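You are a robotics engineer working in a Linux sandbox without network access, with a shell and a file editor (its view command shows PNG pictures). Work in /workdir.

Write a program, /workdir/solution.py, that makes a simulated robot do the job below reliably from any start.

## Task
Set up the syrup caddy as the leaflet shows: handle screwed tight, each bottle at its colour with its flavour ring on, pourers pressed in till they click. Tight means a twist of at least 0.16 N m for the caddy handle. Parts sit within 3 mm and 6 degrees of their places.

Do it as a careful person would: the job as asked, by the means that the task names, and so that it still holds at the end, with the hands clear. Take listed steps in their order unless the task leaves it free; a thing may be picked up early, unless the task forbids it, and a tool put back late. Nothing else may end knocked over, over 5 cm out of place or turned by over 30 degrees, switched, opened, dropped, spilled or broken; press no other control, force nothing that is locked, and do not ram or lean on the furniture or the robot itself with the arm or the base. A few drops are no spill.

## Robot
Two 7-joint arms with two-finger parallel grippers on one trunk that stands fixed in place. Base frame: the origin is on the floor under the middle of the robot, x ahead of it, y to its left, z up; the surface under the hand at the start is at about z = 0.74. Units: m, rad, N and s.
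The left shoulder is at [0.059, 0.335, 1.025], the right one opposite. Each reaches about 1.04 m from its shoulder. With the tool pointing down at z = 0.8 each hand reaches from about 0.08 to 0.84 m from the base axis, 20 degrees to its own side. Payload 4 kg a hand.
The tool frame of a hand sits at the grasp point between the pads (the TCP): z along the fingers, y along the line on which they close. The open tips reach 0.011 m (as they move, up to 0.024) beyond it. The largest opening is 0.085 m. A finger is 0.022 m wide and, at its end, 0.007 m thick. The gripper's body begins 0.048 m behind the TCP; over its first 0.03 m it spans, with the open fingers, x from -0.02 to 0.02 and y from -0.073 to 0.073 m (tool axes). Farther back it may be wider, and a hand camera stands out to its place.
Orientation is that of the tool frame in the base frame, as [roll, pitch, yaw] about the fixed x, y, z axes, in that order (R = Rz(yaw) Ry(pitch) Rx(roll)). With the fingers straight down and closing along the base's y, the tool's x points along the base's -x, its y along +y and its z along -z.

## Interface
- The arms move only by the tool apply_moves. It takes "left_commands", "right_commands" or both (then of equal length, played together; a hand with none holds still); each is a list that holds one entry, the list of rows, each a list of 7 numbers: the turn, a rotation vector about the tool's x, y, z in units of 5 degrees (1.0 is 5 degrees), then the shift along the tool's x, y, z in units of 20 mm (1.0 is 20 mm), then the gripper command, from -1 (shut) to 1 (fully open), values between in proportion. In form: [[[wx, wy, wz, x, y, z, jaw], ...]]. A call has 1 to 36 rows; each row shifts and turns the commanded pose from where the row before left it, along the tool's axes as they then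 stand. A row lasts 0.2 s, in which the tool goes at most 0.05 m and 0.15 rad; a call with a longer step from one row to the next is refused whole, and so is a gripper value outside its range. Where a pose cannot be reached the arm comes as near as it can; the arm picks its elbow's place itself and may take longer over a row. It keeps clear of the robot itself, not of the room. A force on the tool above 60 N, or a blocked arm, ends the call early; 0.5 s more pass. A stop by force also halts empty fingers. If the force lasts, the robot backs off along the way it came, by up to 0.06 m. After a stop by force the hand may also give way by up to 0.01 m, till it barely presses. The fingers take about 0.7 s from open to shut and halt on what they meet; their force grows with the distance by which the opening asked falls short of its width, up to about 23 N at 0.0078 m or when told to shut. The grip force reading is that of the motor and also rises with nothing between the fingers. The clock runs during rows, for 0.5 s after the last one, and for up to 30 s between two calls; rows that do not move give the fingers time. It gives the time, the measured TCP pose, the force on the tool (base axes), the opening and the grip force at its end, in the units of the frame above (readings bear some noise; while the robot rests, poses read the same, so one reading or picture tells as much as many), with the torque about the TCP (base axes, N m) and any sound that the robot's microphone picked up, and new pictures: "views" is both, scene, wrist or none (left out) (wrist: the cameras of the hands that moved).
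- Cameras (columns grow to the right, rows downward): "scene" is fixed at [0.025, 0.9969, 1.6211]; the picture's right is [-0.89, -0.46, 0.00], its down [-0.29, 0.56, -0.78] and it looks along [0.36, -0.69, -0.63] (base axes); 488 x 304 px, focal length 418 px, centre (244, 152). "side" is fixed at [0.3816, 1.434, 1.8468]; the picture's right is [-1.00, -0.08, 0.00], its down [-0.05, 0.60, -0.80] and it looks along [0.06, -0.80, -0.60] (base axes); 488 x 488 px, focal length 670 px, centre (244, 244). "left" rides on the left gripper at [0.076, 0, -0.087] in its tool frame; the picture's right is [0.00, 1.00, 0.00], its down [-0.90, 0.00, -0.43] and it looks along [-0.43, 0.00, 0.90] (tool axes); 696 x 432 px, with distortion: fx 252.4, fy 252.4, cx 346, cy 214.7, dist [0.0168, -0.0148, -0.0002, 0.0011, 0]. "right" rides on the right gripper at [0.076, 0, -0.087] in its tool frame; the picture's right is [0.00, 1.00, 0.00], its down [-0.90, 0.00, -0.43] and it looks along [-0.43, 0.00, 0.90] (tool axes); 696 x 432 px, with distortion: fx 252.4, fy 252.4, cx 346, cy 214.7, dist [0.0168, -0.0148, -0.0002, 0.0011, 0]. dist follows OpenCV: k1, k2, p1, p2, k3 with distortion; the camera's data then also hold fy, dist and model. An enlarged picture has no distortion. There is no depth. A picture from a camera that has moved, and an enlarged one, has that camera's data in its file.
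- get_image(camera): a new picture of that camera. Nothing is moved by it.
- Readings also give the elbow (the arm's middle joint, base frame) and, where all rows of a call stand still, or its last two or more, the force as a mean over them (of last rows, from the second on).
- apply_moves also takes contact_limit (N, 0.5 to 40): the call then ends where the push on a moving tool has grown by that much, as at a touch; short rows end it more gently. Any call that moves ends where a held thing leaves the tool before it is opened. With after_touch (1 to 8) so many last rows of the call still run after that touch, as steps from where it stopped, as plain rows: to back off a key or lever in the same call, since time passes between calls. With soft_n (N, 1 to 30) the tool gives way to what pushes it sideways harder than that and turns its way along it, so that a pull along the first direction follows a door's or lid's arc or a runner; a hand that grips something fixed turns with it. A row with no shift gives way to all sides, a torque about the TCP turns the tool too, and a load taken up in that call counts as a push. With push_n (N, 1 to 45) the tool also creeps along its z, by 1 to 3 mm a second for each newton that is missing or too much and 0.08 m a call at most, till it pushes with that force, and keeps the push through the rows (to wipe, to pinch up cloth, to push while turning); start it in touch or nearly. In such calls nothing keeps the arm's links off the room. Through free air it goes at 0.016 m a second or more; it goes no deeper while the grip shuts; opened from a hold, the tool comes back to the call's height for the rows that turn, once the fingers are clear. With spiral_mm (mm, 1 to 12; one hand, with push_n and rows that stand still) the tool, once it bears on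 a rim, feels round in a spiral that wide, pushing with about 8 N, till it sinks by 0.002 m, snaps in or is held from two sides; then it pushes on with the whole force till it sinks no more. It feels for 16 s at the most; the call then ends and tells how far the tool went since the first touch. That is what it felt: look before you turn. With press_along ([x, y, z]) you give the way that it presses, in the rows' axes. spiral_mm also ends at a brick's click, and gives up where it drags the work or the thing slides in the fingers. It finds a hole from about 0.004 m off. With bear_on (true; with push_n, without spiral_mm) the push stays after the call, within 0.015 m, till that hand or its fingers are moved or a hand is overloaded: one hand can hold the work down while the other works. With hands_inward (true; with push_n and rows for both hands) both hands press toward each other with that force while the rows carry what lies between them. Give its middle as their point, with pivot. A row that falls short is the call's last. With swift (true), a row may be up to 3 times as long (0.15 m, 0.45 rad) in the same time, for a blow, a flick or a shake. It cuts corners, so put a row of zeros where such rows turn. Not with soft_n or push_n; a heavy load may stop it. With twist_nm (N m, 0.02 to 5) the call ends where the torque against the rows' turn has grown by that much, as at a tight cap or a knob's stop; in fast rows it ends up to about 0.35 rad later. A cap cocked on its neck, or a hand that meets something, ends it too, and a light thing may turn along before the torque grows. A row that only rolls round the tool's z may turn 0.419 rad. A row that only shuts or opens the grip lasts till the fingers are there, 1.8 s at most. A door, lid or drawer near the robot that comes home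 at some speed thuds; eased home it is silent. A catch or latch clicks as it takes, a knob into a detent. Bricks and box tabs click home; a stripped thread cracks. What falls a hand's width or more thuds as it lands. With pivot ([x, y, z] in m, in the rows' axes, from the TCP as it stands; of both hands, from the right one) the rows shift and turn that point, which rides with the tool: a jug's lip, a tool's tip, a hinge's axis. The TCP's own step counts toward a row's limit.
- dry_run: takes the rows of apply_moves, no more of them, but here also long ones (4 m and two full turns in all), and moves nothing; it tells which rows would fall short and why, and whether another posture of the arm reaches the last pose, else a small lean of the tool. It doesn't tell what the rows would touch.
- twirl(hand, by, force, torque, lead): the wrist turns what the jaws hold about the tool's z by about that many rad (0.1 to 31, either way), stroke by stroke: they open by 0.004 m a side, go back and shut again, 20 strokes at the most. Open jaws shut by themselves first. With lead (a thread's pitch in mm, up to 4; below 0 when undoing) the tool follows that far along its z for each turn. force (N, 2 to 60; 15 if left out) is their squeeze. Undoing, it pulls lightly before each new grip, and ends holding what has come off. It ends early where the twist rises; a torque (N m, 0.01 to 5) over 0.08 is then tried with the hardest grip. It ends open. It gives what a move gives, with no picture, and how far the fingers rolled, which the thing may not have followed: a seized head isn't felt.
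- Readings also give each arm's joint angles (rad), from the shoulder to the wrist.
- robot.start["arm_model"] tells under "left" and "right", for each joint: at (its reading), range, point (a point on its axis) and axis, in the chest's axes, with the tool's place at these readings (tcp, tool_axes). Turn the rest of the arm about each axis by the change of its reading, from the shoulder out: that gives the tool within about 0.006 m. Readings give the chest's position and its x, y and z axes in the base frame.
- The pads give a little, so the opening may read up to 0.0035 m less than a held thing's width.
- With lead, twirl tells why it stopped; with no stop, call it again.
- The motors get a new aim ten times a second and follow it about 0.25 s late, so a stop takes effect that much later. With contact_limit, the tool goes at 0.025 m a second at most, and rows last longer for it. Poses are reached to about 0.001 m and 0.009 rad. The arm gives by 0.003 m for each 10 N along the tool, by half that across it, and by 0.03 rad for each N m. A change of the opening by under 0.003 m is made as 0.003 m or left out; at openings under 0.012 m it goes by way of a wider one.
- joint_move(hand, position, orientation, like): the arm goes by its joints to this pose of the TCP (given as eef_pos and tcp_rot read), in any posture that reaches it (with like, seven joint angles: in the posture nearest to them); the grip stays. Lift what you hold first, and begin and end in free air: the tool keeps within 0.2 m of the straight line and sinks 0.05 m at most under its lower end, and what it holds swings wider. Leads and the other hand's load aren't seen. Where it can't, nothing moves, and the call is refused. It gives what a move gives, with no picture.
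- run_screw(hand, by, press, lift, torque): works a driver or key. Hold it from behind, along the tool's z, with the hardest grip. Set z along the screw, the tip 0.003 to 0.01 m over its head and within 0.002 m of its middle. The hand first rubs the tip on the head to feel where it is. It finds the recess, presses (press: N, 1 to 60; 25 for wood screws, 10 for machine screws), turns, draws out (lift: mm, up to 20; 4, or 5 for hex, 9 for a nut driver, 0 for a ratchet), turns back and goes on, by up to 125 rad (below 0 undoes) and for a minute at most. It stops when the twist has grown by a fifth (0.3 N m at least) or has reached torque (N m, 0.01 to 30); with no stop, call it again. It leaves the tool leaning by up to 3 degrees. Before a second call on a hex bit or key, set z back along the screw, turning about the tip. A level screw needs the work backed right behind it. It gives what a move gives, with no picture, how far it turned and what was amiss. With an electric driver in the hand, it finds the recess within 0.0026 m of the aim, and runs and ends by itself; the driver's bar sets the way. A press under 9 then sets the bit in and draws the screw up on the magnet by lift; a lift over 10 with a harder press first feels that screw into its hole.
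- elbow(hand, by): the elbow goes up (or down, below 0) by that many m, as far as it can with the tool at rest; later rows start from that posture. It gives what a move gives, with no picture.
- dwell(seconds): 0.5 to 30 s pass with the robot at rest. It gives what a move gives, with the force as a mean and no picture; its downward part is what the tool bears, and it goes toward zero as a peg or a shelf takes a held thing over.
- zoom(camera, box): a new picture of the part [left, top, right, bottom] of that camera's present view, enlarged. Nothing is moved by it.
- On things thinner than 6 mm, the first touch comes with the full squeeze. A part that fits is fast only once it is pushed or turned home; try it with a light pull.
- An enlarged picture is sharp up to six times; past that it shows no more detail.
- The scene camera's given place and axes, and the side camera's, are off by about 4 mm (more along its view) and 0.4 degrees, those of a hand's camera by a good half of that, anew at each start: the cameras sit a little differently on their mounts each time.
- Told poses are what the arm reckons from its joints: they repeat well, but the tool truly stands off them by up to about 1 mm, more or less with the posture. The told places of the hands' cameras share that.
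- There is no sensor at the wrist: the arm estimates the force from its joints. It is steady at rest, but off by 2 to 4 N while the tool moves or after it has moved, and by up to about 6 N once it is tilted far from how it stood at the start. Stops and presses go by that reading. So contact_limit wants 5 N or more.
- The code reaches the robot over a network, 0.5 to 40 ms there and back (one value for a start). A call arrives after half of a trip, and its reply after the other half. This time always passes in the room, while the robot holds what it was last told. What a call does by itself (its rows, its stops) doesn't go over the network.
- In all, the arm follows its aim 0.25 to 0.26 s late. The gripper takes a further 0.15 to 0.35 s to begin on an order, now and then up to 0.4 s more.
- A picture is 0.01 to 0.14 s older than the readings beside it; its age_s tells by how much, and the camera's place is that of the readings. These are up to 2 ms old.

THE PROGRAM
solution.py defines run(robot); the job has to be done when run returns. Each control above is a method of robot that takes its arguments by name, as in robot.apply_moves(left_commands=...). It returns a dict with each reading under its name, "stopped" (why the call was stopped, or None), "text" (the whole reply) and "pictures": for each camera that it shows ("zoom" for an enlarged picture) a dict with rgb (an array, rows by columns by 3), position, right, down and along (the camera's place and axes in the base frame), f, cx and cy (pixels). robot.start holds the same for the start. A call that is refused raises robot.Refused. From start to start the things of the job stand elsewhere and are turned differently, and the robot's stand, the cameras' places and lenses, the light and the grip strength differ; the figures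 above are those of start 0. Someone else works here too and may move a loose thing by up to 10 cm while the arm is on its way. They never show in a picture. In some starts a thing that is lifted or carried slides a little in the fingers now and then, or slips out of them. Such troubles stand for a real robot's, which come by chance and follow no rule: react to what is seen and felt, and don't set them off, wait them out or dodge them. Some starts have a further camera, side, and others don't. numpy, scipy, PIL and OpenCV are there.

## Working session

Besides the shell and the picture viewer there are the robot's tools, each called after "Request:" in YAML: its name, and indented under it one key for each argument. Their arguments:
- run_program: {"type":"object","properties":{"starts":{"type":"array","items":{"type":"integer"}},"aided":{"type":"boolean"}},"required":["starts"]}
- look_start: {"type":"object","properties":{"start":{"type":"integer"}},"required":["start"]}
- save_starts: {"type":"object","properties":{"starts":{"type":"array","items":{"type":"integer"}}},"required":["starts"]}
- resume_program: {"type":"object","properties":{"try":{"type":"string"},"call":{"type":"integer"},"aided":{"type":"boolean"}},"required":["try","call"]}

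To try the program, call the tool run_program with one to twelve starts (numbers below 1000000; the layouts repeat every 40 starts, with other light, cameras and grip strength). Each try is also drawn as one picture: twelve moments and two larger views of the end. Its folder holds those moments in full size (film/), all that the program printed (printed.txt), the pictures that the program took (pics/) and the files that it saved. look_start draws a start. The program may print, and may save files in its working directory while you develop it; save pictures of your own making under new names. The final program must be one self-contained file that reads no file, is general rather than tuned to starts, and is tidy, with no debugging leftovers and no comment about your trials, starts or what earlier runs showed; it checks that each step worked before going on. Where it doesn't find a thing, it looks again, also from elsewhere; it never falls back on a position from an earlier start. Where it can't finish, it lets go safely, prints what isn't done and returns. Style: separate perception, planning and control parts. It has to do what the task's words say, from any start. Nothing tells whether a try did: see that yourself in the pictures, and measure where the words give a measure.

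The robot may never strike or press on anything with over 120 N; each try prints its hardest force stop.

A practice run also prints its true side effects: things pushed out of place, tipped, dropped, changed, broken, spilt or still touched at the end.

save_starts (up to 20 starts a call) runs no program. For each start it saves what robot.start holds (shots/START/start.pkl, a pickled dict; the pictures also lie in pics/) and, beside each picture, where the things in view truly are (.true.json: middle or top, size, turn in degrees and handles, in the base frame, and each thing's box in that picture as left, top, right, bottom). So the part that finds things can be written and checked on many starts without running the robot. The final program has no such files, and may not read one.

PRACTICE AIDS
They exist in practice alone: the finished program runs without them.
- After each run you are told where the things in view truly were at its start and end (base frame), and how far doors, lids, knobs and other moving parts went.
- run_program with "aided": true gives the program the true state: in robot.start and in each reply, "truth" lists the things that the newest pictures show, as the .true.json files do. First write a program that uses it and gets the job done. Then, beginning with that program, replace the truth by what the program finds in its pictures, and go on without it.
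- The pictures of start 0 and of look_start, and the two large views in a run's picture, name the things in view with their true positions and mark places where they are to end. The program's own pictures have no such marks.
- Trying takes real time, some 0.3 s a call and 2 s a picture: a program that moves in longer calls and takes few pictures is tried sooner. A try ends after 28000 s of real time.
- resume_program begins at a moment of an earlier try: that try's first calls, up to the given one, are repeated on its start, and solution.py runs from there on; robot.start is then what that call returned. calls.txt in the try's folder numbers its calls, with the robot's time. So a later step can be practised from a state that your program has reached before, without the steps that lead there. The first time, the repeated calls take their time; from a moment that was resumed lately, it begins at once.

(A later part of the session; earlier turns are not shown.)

Request:
run_program:
  starts: [21,22,24,27,29,30,31,32,33,34,35,36]
  aided: true

```text
start 21: the program ran to its end; ended at 1183 s after 498 calls; force stops 0; side effects: none; picture: runs/027_start21/film.png
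truly, at the start (base frame, m): grape syrup bottle middle [0.611, 0.26, 0.809], turned 75.0 degrees; grape flavour ring middle [0.503, -0.191, 0.758], turned -90.0 degrees; mint syrup bottle middle [0.44, 0.374, 0.798], turned -43.0 degrees; mint flavour ring middle [0.574, -0.37, 0.747], turned 66.0 degrees; lemon syrup bottle middle [0.633, 0.384, 0.809], turned -90.0 degrees; lemon flavour ring middle [0.57, -0.119, 0.758], turned -34.0 degrees; cherry syrup bottle middle [0.416, 0.217, 0.798], turned 168.0 degrees; cherry flavour ring middle [0.481, -0.248, 0.758], turned -99.0 degrees; caddy handle middle [0.575, 0.318, 0.831], turned -90.0 degrees; pourer middle [0.666, -0.05, 0.755], turned 179.0 degrees; pourer middle [0.719, -0.208, 0.776], turned -136.0 degrees; pourer middle [0.638, -0.278, 0.787], turned 166.0 degrees; pourer middle [0.635, -0.357, 0.776], turned -15.0 degrees; pourer board middle [0.575, -0.218, 0.754], turned -90.0 degrees; syrup caddy middle [0.53, 0.05, 0.762], turned -90.0 degrees; bottle board middle [0.575, 0.318, 0.752], turned -90.0 degrees
truly, at the end (base frame, m): grape syrup bottle middle [0.537, 0.146, 0.818], turned 55.0 degrees; grape flavour ring middle [0.537, 0.146, 0.85], turned -58.0 degrees; mint syrup bottle middle [0.536, 0.09, 0.818], turned -54.0 degrees; mint flavour ring middle [0.536, 0.09, 0.85], turned 92.0 degrees; lemon syrup bottle middle [0.536, 0.009, 0.818], turned -78.0 degrees; lemon flavour ring middle [0.536, 0.009, 0.85], turned -10.0 degrees; cherry syrup bottle middle [0.535, -0.046, 0.818], turned -117.0 degrees; cherry flavour ring middle [0.535, -0.046, 0.85], turned 18.0 degrees; caddy handle middle [0.536, 0.05, 0.84], turned -137.0 degrees; pourer middle [0.535, -0.046, 0.895], turned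 -91.0 degrees; pourer middle [0.537, 0.146, 0.895], turned -91.0 degrees; pourer middle [0.536, 0.009, 0.895], turned -90.0 degrees; pourer middle [0.536, 0.09, 0.895], turned -89.0 degrees; bottle board middle [0.575, 0.318, 0.752], turned -90.0 degrees; pourer board middle [0.575, -0.218, 0.754], turned -90.0 degrees; cocktail napkin middle [0.355, 0.698, 0.755], its own corners [[0.332, 0.72, 0.744], [0.321, 0.82, 0.741], [0.344, 0.636, 0.773], [0.437, 0.652, 0.74]], 32% lying open
The caddy is set up.

start 22: the program ran to its end; ended at 1263 s after 496 calls; force stops 0; side effects: none; picture: runs/027_start22/film.png
truly, at the start (base frame, m): grape syrup bottle middle [0.729, 0.332, 0.809], turned 10.0 degrees; grape flavour ring middle [0.587, -0.052, 0.758], turned -16.0 degrees; mint syrup bottle middle [0.537, 0.503, 0.798], turned -179.0 degrees; mint flavour ring middle [0.637, -0.288, 0.747], turned -134.0 degrees; lemon syrup bottle middle [0.74, 0.5, 0.809], turned -84.0 degrees; lemon flavour ring middle [0.648, -0.038, 0.758], turned -96.0 degrees; cherry syrup bottle middle [0.54, 0.359, 0.798], turned 24.0 degrees; cherry flavour ring middle [0.587, -0.14, 0.758], turned -96.0 degrees; caddy handle middle [0.688, 0.429, 0.831], turned -84.0 degrees; pourer middle [0.705, -0.027, 0.787], turned -162.0 degrees; pourer middle [0.719, -0.1, 0.788], turned -96.0 degrees; pourer middle [0.791, -0.195, 0.752], turned -54.0 degrees; pourer middle [0.808, -0.2, 0.776], turned -179.0 degrees; syrup caddy middle [0.63, 0.15, 0.762], turned -90.0 degrees; pourer board middle [0.662, -0.121, 0.754], turned -96.0 degrees; bottle board middle [0.688, 0.429, 0.752], turned -84.0 degrees
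truly, at the end (base frame, m): grape syrup bottle middle [0.637, 0.245, 0.818], turned 49.0 degrees; grape flavour ring middle [0.637, 0.245, 0.85], turned 53.0 degrees; mint syrup bottle middle [0.636, 0.19, 0.818], turned -90.0 degrees; mint flavour ring middle [0.636, 0.19, 0.85], turned -145.0 degrees; lemon syrup bottle middle [0.637, 0.11, 0.818], turned -153.0 degrees; lemon flavour ring middle [0.637, 0.11, 0.85], turned 116.0 degrees; cherry syrup bottle middle [0.637, 0.054, 0.818], turned 32.0 degrees; cherry flavour ring middle [0.637, 0.054, 0.85], turned -85.0 degrees; caddy handle middle [0.637, 0.15, 0.84], turned -126.0 degrees; pourer middle [0.636, 0.19, 0.895], turned -91.0 degrees; pourer middle [0.637, 0.11, 0.895], turned -90.0 degrees; pourer middle [0.637, 0.054, 0.895], turned -92.0 degrees; pourer middle [0.637, 0.245, 0.895], turned -91.0 degrees; bottle board middle [0.688, 0.429, 0.752], turned -84.0 degrees
The caddy is set up.

start 24: the program ran to its end; ended at 1687 s after 637 calls; force stops 0; side effects: none; picture: runs/027_start24/film.png
truly, at the start (base frame, m): grape syrup bottle middle [0.77, 0.131, 0.798], turned 179.0 degrees; grape flavour ring middle [0.595, -0.231, 0.758], turned -86.0 degrees; mint syrup bottle middle [0.607, 0.482, 0.762], turned 175.0 degrees; mint flavour ring middle [0.665, -0.438, 0.747], turned -163.0 degrees; lemon syrup bottle middle [0.718, 0.368, 0.809], turned -93.0 degrees; lemon flavour ring middle [0.655, -0.21, 0.758], turned -56.0 degrees; cherry syrup bottle middle [0.465, 0.242, 0.762], turned 86.0 degrees; cherry flavour ring middle [0.609, -0.314, 0.758], turned 111.0 degrees; caddy handle middle [0.656, 0.305, 0.831], turned -93.0 degrees; pourer middle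 [0.748, -0.163, 0.787], turned 112.0 degrees; pourer middle [0.831, -0.266, 0.776], turned 92.0 degrees; pourer middle [0.693, -0.411, 0.751], turned 158.0 degrees; pourer middle [0.782, -0.41, 0.776], turned -142.0 degrees; pourer board middle [0.668, -0.254, 0.754], turned -86.0 degrees; syrup caddy middle [0.63, 0.0, 0.762], turned -90.0 degrees; bottle board middle [0.656, 0.305, 0.752], turned -93.0 degrees
truly, at the end (base frame, m): grape syrup bottle middle [0.637, 0.097, 0.818], turned -30.0 degrees; grape flavour ring middle [0.637, 0.096, 0.85], turned 35.0 degrees; mint syrup bottle middle [0.637, 0.04, 0.818], turned -94.0 degrees; mint flavour ring middle [0.637, 0.04, 0.85], turned -94.0 degrees; lemon syrup bottle middle [0.638, -0.04, 0.818], turned -161.0 degrees; lemon flavour ring middle [0.638, -0.04, 0.85], turned -25.0 degrees; cherry syrup bottle middle [0.638, -0.095, 0.818], turned -173.0 degrees; cherry flavour ring middle [0.638, -0.095, 0.85], turned -31.0 degrees; caddy handle middle [0.638, 0.001, 0.84], turned -143.0 degrees; pourer middle [0.637, 0.04, 0.895], turned -89.0 degrees; pourer middle [0.637, 0.097, 0.895], turned -92.0 degrees; pourer middle [0.638, -0.095, 0.895], turned -91.0 degrees; pourer middle [0.638, -0.04, 0.895], turned -91.0 degrees; cocktail napkin middle [0.455, 0.648, 0.755], its own corners [[0.432, 0.67, 0.744], [0.421, 0.77, 0.741], [0.444, 0.586, 0.773], [0.537, 0.602, 0.74]], 32% lying open; bottle board middle [0.656, 0.305, 0.752], turned -93.0 degrees; pourer board middle [0.668, -0.254, 0.754], turned -86.0 degrees
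lemon pourer: the pourer 2 was not found
cherry pourer: the pourer 1 was not found
lemon pourer: the pourer 2 was not found
cherry pourer: the pourer 1 was not found
Not done: lemon pourer, cherry pourer

start 27: the program ran to its end; ended at 1058 s after 437 calls; force stops 0; side effects: none; picture: runs/027_start27/film.png
truly, at the start (base frame, m): grape syrup bottle middle [0.652, 0.353, 0.809], turned 67.0 degrees; grape flavour ring middle [0.503, -0.141, 0.758], turned -90.0 degrees; mint syrup bottle middle [0.452, 0.433, 0.798], turned -153.0 degrees; mint flavour ring middle [0.607, -0.328, 0.747], turned 149.0 degrees; lemon syrup bottle middle [0.636, 0.448, 0.809], turned -91.0 degrees; lemon flavour ring middle [0.551, -0.068, 0.758], turned -78.0 degrees; cherry syrup bottle middle [0.428, 0.282, 0.798], turned 37.0 degrees; cherry flavour ring middle [0.481, -0.215, 0.758], turned 56.0 degrees; caddy handle middle [0.577, 0.383, 0.831], turned -91.0 degrees; pourer middle [0.648, -0.053, 0.776], turned -173.0 degrees; pourer middle [0.729, -0.162, 0.776], turned -127.0 degrees; pourer middle [0.719, -0.22, 0.776], turned 142.0 degrees; pourer middle [0.702, -0.275, 0.776], turned 1.0 degrees; pourer board middle [0.575, -0.168, 0.754], turned -90.0 degrees; syrup caddy middle [0.53, 0.1, 0.762], turned -90.0 degrees; bottle board middle [0.577, 0.383, 0.752], turned -91.0 degrees
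truly, at the end (base frame, m): grape syrup bottle middle [0.537, 0.197, 0.818], turned 60.0 degrees; grape flavour ring middle [0.537, 0.197, 0.85], turned -93.0 degrees; mint syrup bottle middle [0.537, 0.141, 0.818], turned -80.0 degrees; mint flavour ring middle [0.537, 0.142, 0.85], turned 156.0 degrees; lemon syrup bottle middle [0.537, 0.061, 0.818], turned -144.0 degrees; lemon flavour ring middle [0.537, 0.061, 0.85], turned -54.0 degrees; cherry syrup bottle middle [0.537, 0.005, 0.818], turned 53.0 degrees; cherry flavour ring middle [0.537, 0.005, 0.85], turned 35.0 degrees; caddy handle middle [0.537, 0.101, 0.84], turned -149.0 degrees; pourer middle [0.537, 0.141, 0.895], turned -91.0 degrees; pourer middle [0.537, 0.005, 0.895], turned -92.0 degrees; pourer middle [0.537, 0.197, 0.895], turned -91.0 degrees; pourer middle [0.537, 0.061, 0.895], turned -91.0 degrees; bottle board middle [0.577, 0.383, 0.752], turned -91.0 degrees; pourer board middle [0.575, -0.168, 0.754], turned -90.0 degrees; syrup caddy middle [0.53, 0.101, 0.762], turned -90.0 degrees
The caddy is set up.

start 29: the program ran to its end; ended at 1385 s after 598 calls; force stops 0; side effects: none; picture: runs/027_start29/film.png
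truly, at the start (base frame, m): grape syrup bottle middle [0.625, 0.187, 0.762], turned 1.0 degrees; grape flavour ring middle [0.526, -0.148, 0.758], turned 142.0 degrees; mint syrup bottle middle [0.389, 0.405, 0.762], turned -86.0 degrees; mint flavour ring middle [0.563, -0.245, 0.758], turned -87.0 degrees; lemon syrup bottle middle [0.626, 0.447, 0.809], turned -87.0 degrees; lemon flavour ring middle [0.554, -0.084, 0.758], turned -87.0 degrees; cherry syrup bottle middle [0.409, 0.275, 0.762], turned 94.0 degrees; cherry flavour ring middle [0.478, -0.227, 0.756], turned 30.0 degrees; caddy handle middle [0.572, 0.378, 0.831], turned -87.0 degrees; pourer middle [0.688, -0.071, 0.776], turned -18.0 degrees; pourer middle [0.634, -0.133, 0.788], turned -87.0 degrees; pourer middle [0.734, -0.184, 0.751], turned -29.0 degrees; pourer middle [0.605, -0.328, 0.776], turned 22.0 degrees; syrup caddy middle [0.53, 0.1, 0.762], turned -90.0 degrees; bottle board middle [0.572, 0.378, 0.752], turned -87.0 degrees; pourer board middle [0.581, -0.163, 0.754], turned -87.0 degrees
truly, at the end (base frame, m): grape syrup bottle middle [0.537, 0.197, 0.818], turned 145.0 degrees; grape flavour ring middle [0.537, 0.197, 0.85], turned 144.0 degrees; mint syrup bottle middle [0.537, 0.141, 0.818], turned -45.0 degrees; mint flavour ring middle [0.537, 0.141, 0.85], turned -60.0 degrees; lemon syrup bottle middle [0.537, 0.06, 0.818], turned -140.0 degrees; lemon flavour ring middle [0.537, 0.06, 0.85], turned -95.0 degrees; cherry syrup bottle middle [0.537, 0.005, 0.818], turned -132.0 degrees; cherry flavour ring middle [0.537, 0.005, 0.85], turned 71.0 degrees; caddy handle middle [0.537, 0.1, 0.84], turned -88.0 degrees; pourer middle [0.537, 0.197, 0.895], turned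 -90.0 degrees; pourer middle [0.537, 0.06, 0.895], turned -90.0 degrees; pourer middle [0.537, 0.005, 0.895], turned -93.0 degrees; pourer middle [0.537, 0.141, 0.895], turned -92.0 degrees; bottle board middle [0.572, 0.378, 0.752], turned -87.0 degrees; pourer board middle [0.581, -0.163, 0.754], turned -87.0 degrees; syrup caddy middle [0.53, 0.1, 0.762], turned -90.0 degrees
cherry bottle: the cherry bottle would not go in
cherry ring: the cherry ring is no longer where it was
The caddy is set up.

start 30: the program ran to its end; ended at 1479 s after 650 calls; force stops 0; side effects: none; picture: runs/027_start30/film.png
truly, at the start (base frame, m): grape syrup bottle middle [0.687, 0.14, 0.798], turned -176.0 degrees; grape flavour ring middle [0.526, -0.202, 0.758], turned 93.0 degrees; mint syrup bottle middle [0.577, 0.4, 0.809], turned 118.0 degrees; mint flavour ring middle [0.593, -0.347, 0.747], turned -87.0 degrees; lemon syrup bottle middle [0.665, 0.391, 0.809], turned -97.0 degrees; lemon flavour ring middle [0.603, -0.137, 0.758], turned -90.0 degrees; cherry syrup bottle middle [0.41, 0.263, 0.762], turned -99.0 degrees; cherry flavour ring middle [0.539, -0.272, 0.758], turned -29.0 degrees; caddy handle middle [0.6, 0.332, 0.831], turned -97.0 degrees; pourer middle [0.641, -0.053, 0.75], turned -10.0 degrees; pourer middle [0.68, -0.191, 0.788], turned -90.0 degrees; pourer middle [0.762, -0.255, 0.776], turned -168.0 degrees; pourer middle [0.645, -0.349, 0.776], turned -179.0 degrees; pourer board middle [0.625, -0.218, 0.754], turned -90.0 degrees; syrup caddy middle [0.58, 0.05, 0.762], turned -90.0 degrees; bottle board middle [0.6, 0.332, 0.752], turned -97.0 degrees
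truly, at the end (base frame, m): grape syrup bottle middle [0.589, 0.146, 0.818], turned -158.0 degrees; grape flavour ring middle [0.588, 0.146, 0.85], turned 164.0 degrees; mint syrup bottle middle [0.588, 0.091, 0.818], turned 57.0 degrees; mint flavour ring middle [0.588, 0.091, 0.85], turned 153.0 degrees; lemon syrup bottle middle [0.587, 0.01, 0.818], turned -146.0 degrees; lemon flavour ring middle [0.587, 0.01, 0.85], turned -56.0 degrees; cherry syrup bottle middle [0.587, -0.045, 0.818], turned 179.0 degrees; cherry flavour ring middle [0.588, -0.045, 0.85], turned -29.0 degrees; caddy handle middle [0.588, 0.05, 0.84], turned -142.0 degrees; pourer middle [0.641, -0.053, 0.75], turned -10.0 degrees; pourer middle [0.587, 0.01, 0.895], turned -90.0 degrees; pourer middle [0.589, 0.146, 0.895], turned -91.0 degrees; pourer middle [0.588, 0.091, 0.895], turned -90.0 degrees; pourer board middle [0.625, -0.218, 0.754], turned -90.0 degrees; syrup caddy middle [0.581, 0.05, 0.762], turned -90.0 degrees; syrup caddy leaflet middle [0.914, 0.047, 0.873], turned -90.0 degrees
cherry pourer: no grasp was found for the pourer 3
cherry pourer: no grasp was found for the pourer 3
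cherry pourer: no grasp was found for the pourer 3
cherry pourer: no grasp was found for the pourer 3
cherry pourer: no grasp was found for the pourer 3
cherry pourer: no grasp was found for the pourer 3
cherry pourer: no grasp was found for the pourer 3
cherry pourer: no grasp was found for the pourer 3
cherry pourer: no grasp was found for the pourer 3
cherry pourer: no grasp was found for the pourer 3
cherry pourer: no grasp was found for the pourer 3
cherry pourer: no free way was found for the arm
cherry pourer: no grasp was found for the pourer 3
ABORT

start 31: the program ran to its end; ended at 1206 s after 483 calls; force stops 0; side effects: none; picture: runs/027_start31/film.png
truly, at the start (base frame, m): grape syrup bottle middle [0.652, 0.241, 0.798], turned -77.0 degrees; grape flavour ring middle [0.451, -0.142, 0.747], turned -163.0 degrees; mint syrup bottle middle [0.466, 0.442, 0.809], turned 156.0 degrees; mint flavour ring middle [0.53, -0.334, 0.747], turned 29.0 degrees; lemon syrup bottle middle [0.603, 0.434, 0.809], turned -83.0 degrees; lemon flavour ring middle [0.529, -0.081, 0.758], turned -15.0 degrees; cherry syrup bottle middle [0.471, 0.294, 0.809], turned -72.0 degrees; cherry flavour ring middle [0.44, -0.216, 0.747], turned -172.0 degrees; caddy handle middle [0.554, 0.361, 0.831], turned -83.0 degrees; pourer middle [0.607, -0.109, 0.787], turned -159.0 degrees; pourer middle [0.685, -0.148, 0.776], turned -92.0 degrees; pourer middle [0.744, -0.239, 0.75], turned -98.0 degrees; pourer middle [0.624, -0.296, 0.776], turned -165.0 degrees; syrup caddy middle [0.53, 0.1, 0.762], turned -90.0 degrees; pourer board middle [0.575, -0.168, 0.754], turned -90.0 degrees; bottle board middle [0.554, 0.361, 0.752], turned -83.0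 degrees
truly, at the end (base frame, m): grape syrup bottle middle [0.537, 0.197, 0.818], turned -66.0 degrees; grape flavour ring middle [0.537, 0.197, 0.85], turned -123.0 degrees; mint syrup bottle middle [0.537, 0.14, 0.818], turned -118.0 degrees; mint flavour ring middle [0.536, 0.14, 0.85], turned 37.0 degrees; lemon syrup bottle middle [0.536, 0.06, 0.818], turned -90.0 degrees; lemon flavour ring middle [0.536, 0.061, 0.85], turned 35.0 degrees; cherry syrup bottle middle [0.537, 0.004, 0.818], turned -130.0 degrees; cherry flavour ring middle [0.537, 0.004, 0.85], turned -135.0 degrees; caddy handle middle [0.537, 0.1, 0.84], turned -88.0 degrees; pourer middle [0.537, 0.14, 0.895], turned -89.0 degrees; pourer middle [0.537, 0.197, 0.895], turned -89.0 degrees; pourer middle [0.537, 0.004, 0.895], turned -92.0 degrees; pourer middle [0.536, 0.06, 0.895], turned -89.0 degrees; bottle board middle [0.554, 0.361, 0.752], turned -83.0 degrees; pourer board middle [0.575, -0.168, 0.754], turned -90.0 degrees; syrup caddy middle [0.53, 0.1, 0.762], turned -90.0 degrees
The caddy is set up.

start 32: the program ran to its end; ended at 1314 s after 528 calls; force stops 0; side effects: none; picture: runs/027_start32/film.png
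truly, at the start (base frame, m): grape syrup bottle middle [0.784, 0.119, 0.762], turned 17.0 degrees; grape flavour ring middle [0.545, -0.252, 0.747], turned -112.0 degrees; mint syrup bottle middle [0.576, 0.404, 0.798], turned -78.0 degrees; mint flavour ring middle [0.677, -0.437, 0.747], turned 56.0 degrees; lemon syrup bottle middle [0.704, 0.355, 0.809], turned -84.0 degrees; lemon flavour ring middle [0.641, -0.198, 0.758], turned -86.0 degrees; cherry syrup bottle middle [0.576, 0.179, 0.809], turned -47.0 degrees; cherry flavour ring middle [0.55, -0.35, 0.747], turned -126.0 degrees; caddy handle middle [0.653, 0.283, 0.831], turned -84.0 degrees; pourer middle [0.724, -0.103, 0.755], turned -171.0 degrees; pourer middle [0.738, -0.23, 0.787], turned -26.0 degrees; pourer middle [0.782, -0.303, 0.776], turned 161.0 degrees; pourer middle [0.765, -0.375, 0.787], turned 148.0 degrees; bottle board middle [0.653, 0.283, 0.752], turned -84.0 degrees; syrup caddy middle [0.63, 0.0, 0.762], turned -90.0 degrees; pourer board middle [0.668, -0.277, 0.754], turned -86.0 degrees
truly, at the end (base frame, m): grape syrup bottle middle [0.638, 0.097, 0.818], turned -78.0 degrees; grape flavour ring middle [0.638, 0.097, 0.85], turned -56.0 degrees; mint syrup bottle middle [0.637, 0.041, 0.818], turned -89.0 degrees; mint flavour ring middle [0.637, 0.041, 0.85], turned -21.0 degrees; lemon syrup bottle middle [0.636, -0.039, 0.818], turned -105.0 degrees; lemon flavour ring middle [0.636, -0.039, 0.85], turned -60.0 degrees; cherry syrup bottle middle [0.637, -0.096, 0.818], turned 61.0 degrees; cherry flavour ring middle [0.636, -0.095, 0.85], turned 16.0 degrees; caddy handle middle [0.637, 0.001, 0.84], turned -132.0 degrees; pourer middle [0.637, -0.096, 0.895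], turned -94.0 degrees; pourer middle [0.637, 0.041, 0.895], turned -91.0 degrees; pourer middle [0.638, 0.097, 0.895], turned -90.0 degrees; pourer middle [0.636, -0.039, 0.895], turned -91.0 degrees; cocktail napkin middle [0.455, 0.648, 0.755], its own corners [[0.432, 0.67, 0.744], [0.421, 0.77, 0.741], [0.444, 0.586, 0.773], [0.537, 0.602, 0.74]], 32% lying open; bottle board middle [0.653, 0.283, 0.752], turned -84.0 degrees; pourer board middle [0.669, -0.277, 0.754], turned -86.0 degrees
The caddy is set up.

start 33: the program ran to its end; ended at 1333 s after 552 calls; force stops 0; side effects: none; picture: runs/027_start33/film.png
truly, at the start (base frame, m): grape syrup bottle middle [0.725, 0.209, 0.798], turned 81.0 degrees; grape flavour ring middle [0.572, -0.108, 0.758], turned -35.0 degrees; mint syrup bottle middle [0.495, 0.393, 0.762], turned -73.0 degrees; mint flavour ring middle [0.633, -0.276, 0.756], turned 54.0 degrees; lemon syrup bottle middle [0.706, 0.469, 0.809], turned -72.0 degrees; lemon flavour ring middle [0.643, -0.085, 0.758], turned -89.0 degrees; cherry syrup bottle middle [0.666, 0.286, 0.809], turned -149.0 degrees; cherry flavour ring middle [0.56, -0.238, 0.756], turned -21.0 degrees; caddy handle middle [0.671, 0.388, 0.831], turned -72.0 degrees; pourer middle [0.779, -0.083, 0.776], turned -81.0 degrees; pourer middle [0.78, -0.144, 0.776], turned 126.0 degrees; pourer middle [0.742, -0.206, 0.787], turned 9.0 degrees; pourer middle [0.712, -0.319, 0.776], turned -30.0 degrees; syrup caddy middle [0.63, 0.1, 0.762], turned -90.0 degrees; bottle board middle [0.671, 0.388, 0.752], turned -72.0 degrees; pourer board middle [0.666, -0.165, 0.754], turned -89.0 degrees
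truly, at the end (base frame, m): grape syrup bottle middle [0.638, 0.197, 0.818], turned 100.0 degrees; grape flavour ring middle [0.638, 0.197, 0.85], turned 6.0 degrees; mint syrup bottle middle [0.638, 0.14, 0.818], turned 4.0 degrees; mint flavour ring middle [0.638, 0.14, 0.85], turned -72.0 degrees; lemon syrup bottle middle [0.638, 0.06, 0.818], turned -179.0 degrees; lemon flavour ring middle [0.638, 0.06, 0.85], turned -156.0 degrees; cherry syrup bottle middle [0.637, 0.005, 0.818], turned -157.0 degrees; cherry flavour ring middle [0.637, 0.005, 0.85], turned 44.0 degrees; caddy handle middle [0.637, 0.101, 0.84], turned -124.0 degrees; pourer middle [0.638, 0.197, 0.895], turned -90.0 degrees; pourer middle [0.637, 0.005, 0.895], turned -90.0 degrees; pourer middle [0.638, 0.06, 0.895], turned -90.0 degrees; pourer middle [0.638, 0.14, 0.895], turned -90.0 degrees; bottle board middle [0.671, 0.388, 0.752], turned -72.0 degrees
mint bottle: no free way was found for the arm
The caddy is set up.

start 34: the program ran to its end; ended at 1291 s after 514 calls; force stops 0; side effects: none; picture: runs/027_start34/film.png
truly, at the start (base frame, m): grape syrup bottle middle [0.681, 0.241, 0.762], turned -176.0 degrees; grape flavour ring middle [0.544, -0.084, 0.758], turned -87.0 degrees; mint syrup bottle middle [0.447, 0.504, 0.762], turned -91.0 degrees; mint flavour ring middle [0.613, -0.295, 0.747], turned 154.0 degrees; lemon syrup bottle middle [0.683, 0.484, 0.809], turned -90.0 degrees; lemon flavour ring middle [0.591, -0.028, 0.758], turned -87.0 degrees; cherry syrup bottle middle [0.489, 0.317, 0.798], turned -48.0 degrees; cherry flavour ring middle [0.523, -0.151, 0.758], turned 32.0 degrees; caddy handle middle [0.625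, 0.418, 0.831], turned -90.0 degrees; pourer middle [0.711, -0.029, 0.787], turned -159.0 degrees; pourer middle [0.728, -0.108, 0.776], turned -144.0 degrees; pourer middle [0.643, -0.202, 0.787], turned 153.0 degrees; pourer middle [0.756, -0.253, 0.776], turned 109.0 degrees; pourer board middle [0.617, -0.108, 0.754], turned -87.0 degrees; syrup caddy middle [0.58, 0.15, 0.762], turned -90.0 degrees; bottle board middle [0.625, 0.418, 0.752], turned -90.0 degrees
truly, at the end (base frame, m): grape syrup bottle middle [0.587, 0.247, 0.818], turned -11.0 degrees; grape flavour ring middle [0.587, 0.246, 0.85], turned -63.0 degrees; mint syrup bottle middle [0.587, 0.191, 0.818], turned -83.0 degrees; mint flavour ring middle [0.588, 0.191, 0.85], turned 129.0 degrees; lemon syrup bottle middle [0.588, 0.11, 0.818], turned -154.0 degrees; lemon flavour ring middle [0.588, 0.11, 0.85], turned -86.0 degrees; cherry syrup bottle middle [0.589, 0.055, 0.818], turned -114.0 degrees; cherry flavour ring middle [0.589, 0.056, 0.85], turned 49.0 degrees; caddy handle middle [0.588, 0.151, 0.84], turned -89.0 degrees; pourer middle [0.588, 0.11, 0.895], turned -90.0 degrees; pourer middle [0.587, 0.247, 0.895], turned -89.0 degrees; pourer middle [0.587, 0.191, 0.895], turned -91.0 degrees; pourer middle [0.589, 0.055, 0.895], turned -92.0 degrees; bottle board middle [0.625, 0.418, 0.752], turned -90.0 degrees; syrup caddy middle [0.581, 0.151, 0.762], turned -90.0 degrees
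grape bottle: the grape bottle slipped out of the fingers
The caddy is set up.

start 35: the program ran to its end; ended at 1147 s after 462 calls; force stops 0; side effects: none; picture: runs/027_start35/film.png
truly, at the start (base frame, m): grape syrup bottle middle [0.626, 0.24, 0.798], turned -92.0 degrees; grape flavour ring middle [0.534, -0.112, 0.758], turned 109.0 degrees; mint syrup bottle middle [0.436, 0.439, 0.798], turned -19.0 degrees; mint flavour ring middle [0.578, -0.286, 0.747], turned 127.0 degrees; lemon syrup bottle middle [0.637, 0.499, 0.809], turned -90.0 degrees; lemon flavour ring middle [0.557, -0.047, 0.758], turned -91.0 degrees; cherry syrup bottle middle [0.521, 0.393, 0.809], turned 114.0 degrees; cherry flavour ring middle [0.434, -0.177, 0.747], turned 107.0 degrees; caddy handle middle [0.579, 0.433, 0.831], turned -90.0 degrees; pourer middle [0.659, -0.034, 0.787], turned 67.0 degrees; pourer middle [0.674, -0.172, 0.787], turned -173.0 degrees; pourer middle [0.611, -0.194, 0.787], turned 167.0 degrees; pourer middle [0.673, -0.228, 0.787], turned 64.0 degrees; pourer board middle [0.577, -0.128, 0.754], turned -91.0 degrees; syrup caddy middle [0.53, 0.15, 0.762], turned -90.0 degrees; bottle board middle [0.579, 0.433, 0.752], turned -90.0 degrees
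truly, at the end (base frame, m): grape syrup bottle middle [0.536, 0.247, 0.818], turned -78.0 degrees; grape flavour ring middle [0.536, 0.246, 0.85], turned 156.0 degrees; mint syrup bottle middle [0.536, 0.19, 0.818], turned 17.0 degrees; mint flavour ring middle [0.536, 0.19, 0.85], turned 122.0 degrees; lemon syrup bottle middle [0.536, 0.111, 0.818], turned -102.0 degrees; lemon flavour ring middle [0.537, 0.111, 0.85], turned -89.0 degrees; cherry syrup bottle middle [0.536, 0.054, 0.818], turned 72.0 degrees; cherry flavour ring middle [0.536, 0.054, 0.85], turned 143.0 degrees; caddy handle middle [0.537, 0.15, 0.84], turned -150.0 degrees; pourer middle [0.536, 0.111, 0.895], turned -89.0 degrees; pourer middle [0.536, 0.054, 0.895], turned -90.0 degrees; pourer middle [0.536, 0.19, 0.895], turned -90.0 degrees; pourer middle [0.536, 0.247, 0.895], turned -91.0 degrees; bottle board middle [0.579, 0.433, 0.752], turned -90.0 degrees; syrup caddy middle [0.53, 0.15, 0.762], turned -90.0 degrees; pourer board middle [0.577, -0.128, 0.754], turned -91.0 degrees
The caddy is set up.

start 36: the program ran to its end; ended at 1283 s after 485 calls; force stops 0; side effects: none; picture: runs/027_start36/film.png
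truly, at the start (base frame, m): grape syrup bottle middle [0.733, 0.246, 0.809], turned 138.0 degrees; grape flavour ring middle [0.583, -0.204, 0.758], turned -91.0 degrees; mint syrup bottle middle [0.61, 0.479, 0.798], turned 163.0 degrees; mint flavour ring middle [0.603, -0.351, 0.754], turned -112.0 degrees; lemon syrup bottle middle [0.711, 0.387, 0.809], turned -93.0 degrees; lemon flavour ring middle [0.634, -0.151, 0.758], turned -91.0 degrees; cherry syrup bottle middle [0.549, 0.311, 0.809], turned -129.0 degrees; cherry flavour ring middle [0.532, -0.277, 0.747], turned 160.0 degrees; caddy handle middle [0.649, 0.325, 0.831], turned -93.0 degrees; pourer middle [0.77, -0.142, 0.776], turned 120.0 degrees; pourer middle [0.814, -0.2, 0.755], turned 80.0 degrees; pourer middle [0.765, -0.274, 0.776], turned 128.0 degrees; pourer middle [0.666, -0.305, 0.787], turned -136.0 degrees; pourer board middle [0.655, -0.232, 0.754], turned -91.0 degrees; syrup caddy middle [0.63, 0.05, 0.762], turned -90.0 degrees; bottle board middle [0.649, 0.325, 0.752], turned -93.0 degrees
truly, at the end (base frame, m): grape syrup bottle middle [0.637, 0.147, 0.818], turned 111.0 degrees; grape flavour ring middle [0.637, 0.147, 0.85], turned -92.0 degrees; mint syrup bottle middle [0.637, 0.091, 0.818], turned -135.0 degrees; mint flavour ring middle [0.637, 0.091, 0.85], turned -137.0 degrees; lemon syrup bottle middle [0.637, 0.011, 0.818], turned -102.0 degrees; lemon flavour ring middle [0.636, 0.011, 0.85], turned -59.0 degrees; cherry syrup bottle middle [0.637, -0.046, 0.818], turned -64.0 degrees; cherry flavour ring middle [0.637, -0.046, 0.85], turned -111.0 degrees; caddy handle middle [0.637, 0.051, 0.84], turned -97.0 degrees; pourer middle [0.637, 0.147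, 0.895], turned -89.0 degrees; pourer middle [0.637, -0.046, 0.895], turned -91.0 degrees; pourer middle [0.637, 0.011, 0.895], turned -91.0 degrees; pourer middle [0.637, 0.091, 0.895], turned -90.0 degrees; bottle board middle [0.649, 0.325, 0.752], turned -93.0 degrees; cocktail napkin middle [0.455, 0.698, 0.755], its own corners [[0.432, 0.72, 0.744], [0.421, 0.82, 0.741], [0.444, 0.636, 0.773], [0.537, 0.652, 0.74]], 32% lying open; pourer board middle [0.655, -0.232, 0.754], turned -91.0 degrees
grape ring: the grape ring is no longer where it was
The caddy is set up.
```

```bash
cd /workdir; grep -n "TROUBLE\|_review\|=====" runs/027_start24/log.txt | tail -22 | cut -c1-150; awk '/> _review/{f=1} f' runs/027_start24/log.txt | grep -v "\. apply\|route" | head -50 | cut -c1-190
```

```text
326:1063.3 #403  > _advance =================== pourer grape
347:1127.8 #429  > _advance =================== pourer grape
356:1166.1 #451  > _advance =================== pourer grape
358:1185.4 #456  > _advance =================== pourer cherry
401:1315.8 #502  > _advance =================== pourer cherry
412:1368.0 #525  > _advance =================== pourer cherry
423:1407.6 #543  > _advance =================== pourer cherry
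425:1431.7 #548  > _review 
443:1437.1 #552  = _review done 10 (2.6s)
444:1437.1 #552  > _advance =================== pourer lemon
454:1483.9 #568   !! TROUBLE in _advance the pourer 2 was not found
458:1483.9 #568  > _advance =================== pourer grape
461:1503.6 #574  > _advance =================== pourer cherry
471:1550.3 #590   !! TROUBLE in _advance the pourer 1 was not found
475:1550.3 #590  > _review 
491:1563.7 #594  = _review done 9 (2.2s)
492:1563.7 #594  > _advance =================== pourer mint
496:1580.6 #600  > _advance =================== pourer lemon
506:1630.0 #616   !! TROUBLE in _advance the pourer 2 was not found
510:1630.0 #616  > _advance =================== pourer grape
514:1650.0 #622  > _advance =================== pourer cherry
523:1678.0 #636   !! TROUBLE in _advance the pourer 1 was not found
1431.7 #548  > _review 
1431.7 #548   > look_round [ 0.6407 -0.0015  0.7721]
1437.1 #552    = followed caddy/lab m0.89 [0.6334 0.0018 0.7639] t0 h0 ERR[2.4 0.8 1.9] t0 y0 d[-0.3  3.3 -0.1] 
1437.1 #552    = followed board/woo m0.89 [0.6581 0.3106 0.74  ] t0 h-3 d[-1.1 -1.   0.1] 
1437.1 #552    = followed board/woo m0.93 [ 0.6724 -0.2529  0.74  ] t0 h4 d[-0.4  0.2 -0.1] 
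1437.1 #552   = followed pourer/bla m0.19 [ 0.6401 -0.0936  0.8958] t1 h2 ERR[2.1 1.4 0.8] t0 y-1 d[-0.5  0.5 -1.2] 
1437.1 #552   = followed bottle/che m0.76 [ 0.6405 -0.0935  0.8209] t1 h0 ERR[2.5 1.5 2.9] t0 y-83 d[0.  0.8 0.9] 
1437.1 #552   = followed ring/lem m0.81 [ 0.6394 -0.039   0.8517] t1 h0 ERR[1.4 1.  1.7] t0 y65 d[-1.2 -0.9 -0.3] 
1437.1 #552   = followed ring/min m0.72 [0.64   0.0409 0.8514] t3 h-0 ERR[3.  0.9 1.4] t0 y-4 d[-0.5 -0.9 -0.5] 
1437.1 #552   = followed pourer/bla m0.32 [0.6381 0.097  0.897 ] t1 h-3 ERR[ 1.1 -0.   2. ] t0 y-2 d[-2.1 -0.7  0.1] 
1437.1 #552   = followed bottle/gra m0.79 [0.6391 0.0973 0.8215] t1 h0 ERR[2.1 0.3 3.5] t0 y60 d[-1.  -0.4  1.6] 
1437.1 #552   = followed pourer/bla m0.19 [ 0.6395 -0.0391  0.896 ] t1 h1 ERR[1.5 0.9 1. ] t0 y-1 d[-1.  -0.9 -1. ] 
1437.1 #552   = followed bottle/lem m0.82 [ 0.6403 -0.039   0.8209] t1 h0 ERR[2.3 1.  2.9] t0 y-71 d[-0.4 -0.8  1. ] 
1437.1 #552   = followed handle/bro m0.73 [0.6398 0.0019 0.8424] t1 h0 ERR[1.8 0.9 2.4] t0 y-53 d[-1.4 -0.2  0.4] 
1437.1 #552   = followed pourer/bla m0.38 [0.6388 0.0409 0.8964] t1 h1 ERR[1.8 0.9 1.4] t0 y1 d[-1.4 -1.  -0.5] 
1437.1 #552   = followed bottle/min m0.78 [0.6395 0.041  0.8213] t1 h1 ERR[2.5 1.  3.3] t0 y-4 d[-0.7 -0.8  1.4] 
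1437.1 #552   = followed ring/che m0.86 [ 0.6402 -0.0934  0.8515] t0 h0 ERR[2.2 1.6 1.5] t0 y59 d[-0.6  0.8 -0.5] 
1437.1 #552   = followed ring/gra m0.76 [0.6394 0.0976 0.8522] t4 h-4 ERR[2.4 1.6 2.2] t0 y125 d[-0.9 -0.2  0.3] 
1437.1 #552  = _review done 10 (2.6s)
1437.1 #552  > _advance =================== pourer lemon
1444.9 #556   = refound pourer/bla m0.28 [ 0.6392 -0.0395  0.8963] t0 h-0 ERR[1.2 0.5 1.3] t0 y-1 
1454.6 #558   = refound pourer/bla m0.20 [ 0.6392 -0.0395  0.8962] t0 h0 ERR[1.2 0.5 1.2] t0 y-1 
1454.6 #558   = _close_look pourer 2 pourer/bla m0.20 [ 0.6392 -0.0395  0.8962] t0 h0 ERR[1.2 0.5 1.2] t0 y-1 (1.6s)
1454.6 #558   > look_round [0.6404 0.0018 0.7719]
1468.2 #562    = followed caddy/lab m0.89 [0.6334 0.0017 0.7638] t0 h0 ERR[2.4 0.7 1.8] t0 y0 d[ 0.  -0.  -0.2] 
1468.2 #562    = followed board/woo m0.92 [0.6584 0.3103 0.7401] t0 h-3 d[ 0.3 -0.3  0.2] 
1474.1 #566   = refound pourer/bla m0.47 [ 0.6393 -0.0397  0.8964] t0 h3 ERR[1.3 0.3 1.4] t0 y-1 
1483.9 #568   = refound pourer/bla m0.28 [ 0.6395 -0.0398  0.8962] t0 h3 ERR[1.5 0.2 1.2] t0 y-1 
1483.9 #568   = _close_look pourer 2 pourer/bla m0.28 [ 0.6395 -0.0398  0.8962] t0 h3 ERR[1.5 0.2 1.2] t0 y-1 (1.6s)
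1483.9 #568   !! TROUBLE in _advance the pourer 2 was not found
1483.9 #568  > make_safe 
1483.9 #568   > set_down 
1483.9 #568   > set_down 
1483.9 #568  > _advance =================== pourer grape
1500.8 #572   = refound pourer/bla m0.47 [0.6381 0.0965 0.8963] t0 h-1 ERR[ 1.1 -0.5  1.3] t0 y-2 
1503.6 #574   = _close_look pourer 4 pourer/bla m0.81 [0.6384 0.0968 0.8962] t0 h-1 ERR[ 1.4 -0.2  1.2] t0 y-2 (1.8s)
1503.6 #574  > _advance =================== pourer cherry
1511.9 #578   = refound pourer/bla m0.42 [ 0.6396 -0.0941  0.8965] t0 h0 ERR[1.6 0.9 1.5] t0 y-1 
1521.4 #580   = refound pourer/bla m0.30 [ 0.6397 -0.0942  0.8963] t1 h-0 ERR[1.7 0.8 1.3] t0 y-1 
1521.4 #580   = _close_look pourer 1 pourer/bla m0.30 [ 0.6397 -0.0942  0.8963] t1 h-0 ERR[1.7 0.8 1.3] t0 y-1 (1.5s)
1521.4 #580   > look_round [0.6404 0.0018 0.7718]
1534.7 #584    = followed caddy/lab m0.89 [0.6336 0.0016 0.7636] t0 h0 ERR[2.6 0.6 1.6] t0 y0 d[ 0.2 -0.2 -0.2] 
1534.7 #584    = followed board/woo m0.92 [0.6586 0.3096 0.7403] t0 h-3 d[ 0.2 -0.7  0.2] 
1540.8 #588   = refound pourer/bla m0.31 [ 0.6396 -0.0943  0.8964] t0 h1 ERR[1.6 0.7 1.4] t0 y-1 
1550.3 #590   = refound pourer/bla m0.22 [ 0.6396 -0.0942  0.8965] t0 h1 ERR[1.6 0.8 1.5] t0 y-1 
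1550.3 #590   = _close_look pourer 1 pourer/bla m0.22 [ 0.6396 -0.0942  0.8965] t0 h1 ERR[1.6 0.8 1.5] t0 y-1 (1.6s)
1550.3 #590   !! TROUBLE in _advance the pourer 1 was not found
1550.3 #590  > make_safe 
1550.3 #590   > set_down 
1550.3 #590   > set_down 
```

```bash
cd /workdir; awk '/= take_stock/{f=1} f' runs/027_start30/log.txt | head -20 | grep "pourer\|caddy\|leaf" | cut -c1-160; grep -n "TROUBLE\|=====" runs/027_start30/log.txt | sed -n 10,18p | cut -c1-150;  awk '/pourer cherry/{f=1} f' runs/027_start30/log.txt | head -12 | cut -c1-170
```

```text
    caddy caddy/lab m0.93 [0.58   0.0497 0.7616] t0 h0
    pourer board board/woo m0.79 [ 0.625  -0.2189  0.7396] t0 h0
    leaflet leaflet/whi m0.96 [0.8203 0.0447 0.7401] t0 h0
    pourer 1 pourer/bla m0.85 [ 0.6798 -0.1915  0.7881] t1 h-0 ERR[-0.2 -0.5  0.1] t0 y0
    pourer 2 pourer/bla m0.83 [ 0.6451 -0.349   0.776 ] t1 h-2 ERR[ 0.1  0.  -0. ] t0 y-89
    pourer 3 pourer/bla m0.77 [ 0.6403 -0.0543  0.7488] t115 h86 ERR[-0.7 -1.3 -1.2] t114 y80
    pourer 4 pourer/bla m0.65 [ 0.7614 -0.2548  0.7771] t1 h-1 ERR[-0.6  0.2  1.1] t0 y-78 (33.6s)
183: 577.9 #212  > _advance =================== ring mint
208: 640.3 #242  > _advance =================== ring lemon
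232: 679.3 #270  > _advance =================== ring grape
254: 729.5 #297  > _advance =================== ring cherry
277: 767.1 #325  > _advance =================== pourer mint
301: 830.4 #353  > _advance =================== pourer mint
303: 842.6 #358  > _advance =================== pourer lemon
325: 900.6 #384  > _advance =================== pourer lemon
327: 910.6 #389  > _advance =================== pourer grape
 991.3 #423  > _advance =================== pourer cherry
 991.3 #423   = route 2 legs 
1000.9 #428   = _close_look pourer 3 pourer/bla m0.40 [ 0.6408 -0.0546  0.7496] t114 h85 ERR[-0.2 -1.6 -0.4] t114 y80 (1.2s)
1000.9 #428   > look_round [ 0.6394 -0.067   0.77  ]
1000.9 #428    = route 2 legs 
1008.9 #433    = followed caddy/lab m0.90 [0.5805 0.0491 0.763 ] t0 h-0 ERR[-0.5 -0.9  1. ] t0 y0 d[1. 1. 0.] 
1008.9 #433   = _leads pourer 3 0.80 [ 0.639 -0.067  0.757] t113 ; 0.27 [0.577 0.087 0.773] t2 (1.1s)
1015.6 #437   = _close_look pourer 3 pourer/bla m0.85 [ 0.6408 -0.0549  0.7485] t115 h86 ERR[-0.2 -1.9 -1.5] t114 y80 (1.1s)
1015.6 #437   = transfer NONE 
1015.6 #437   = transfer NONE 
1015.6 #437   !! TROUBLE in _advance no grasp was found for the pourer 3
1015.6 #437  > make_safe 
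```

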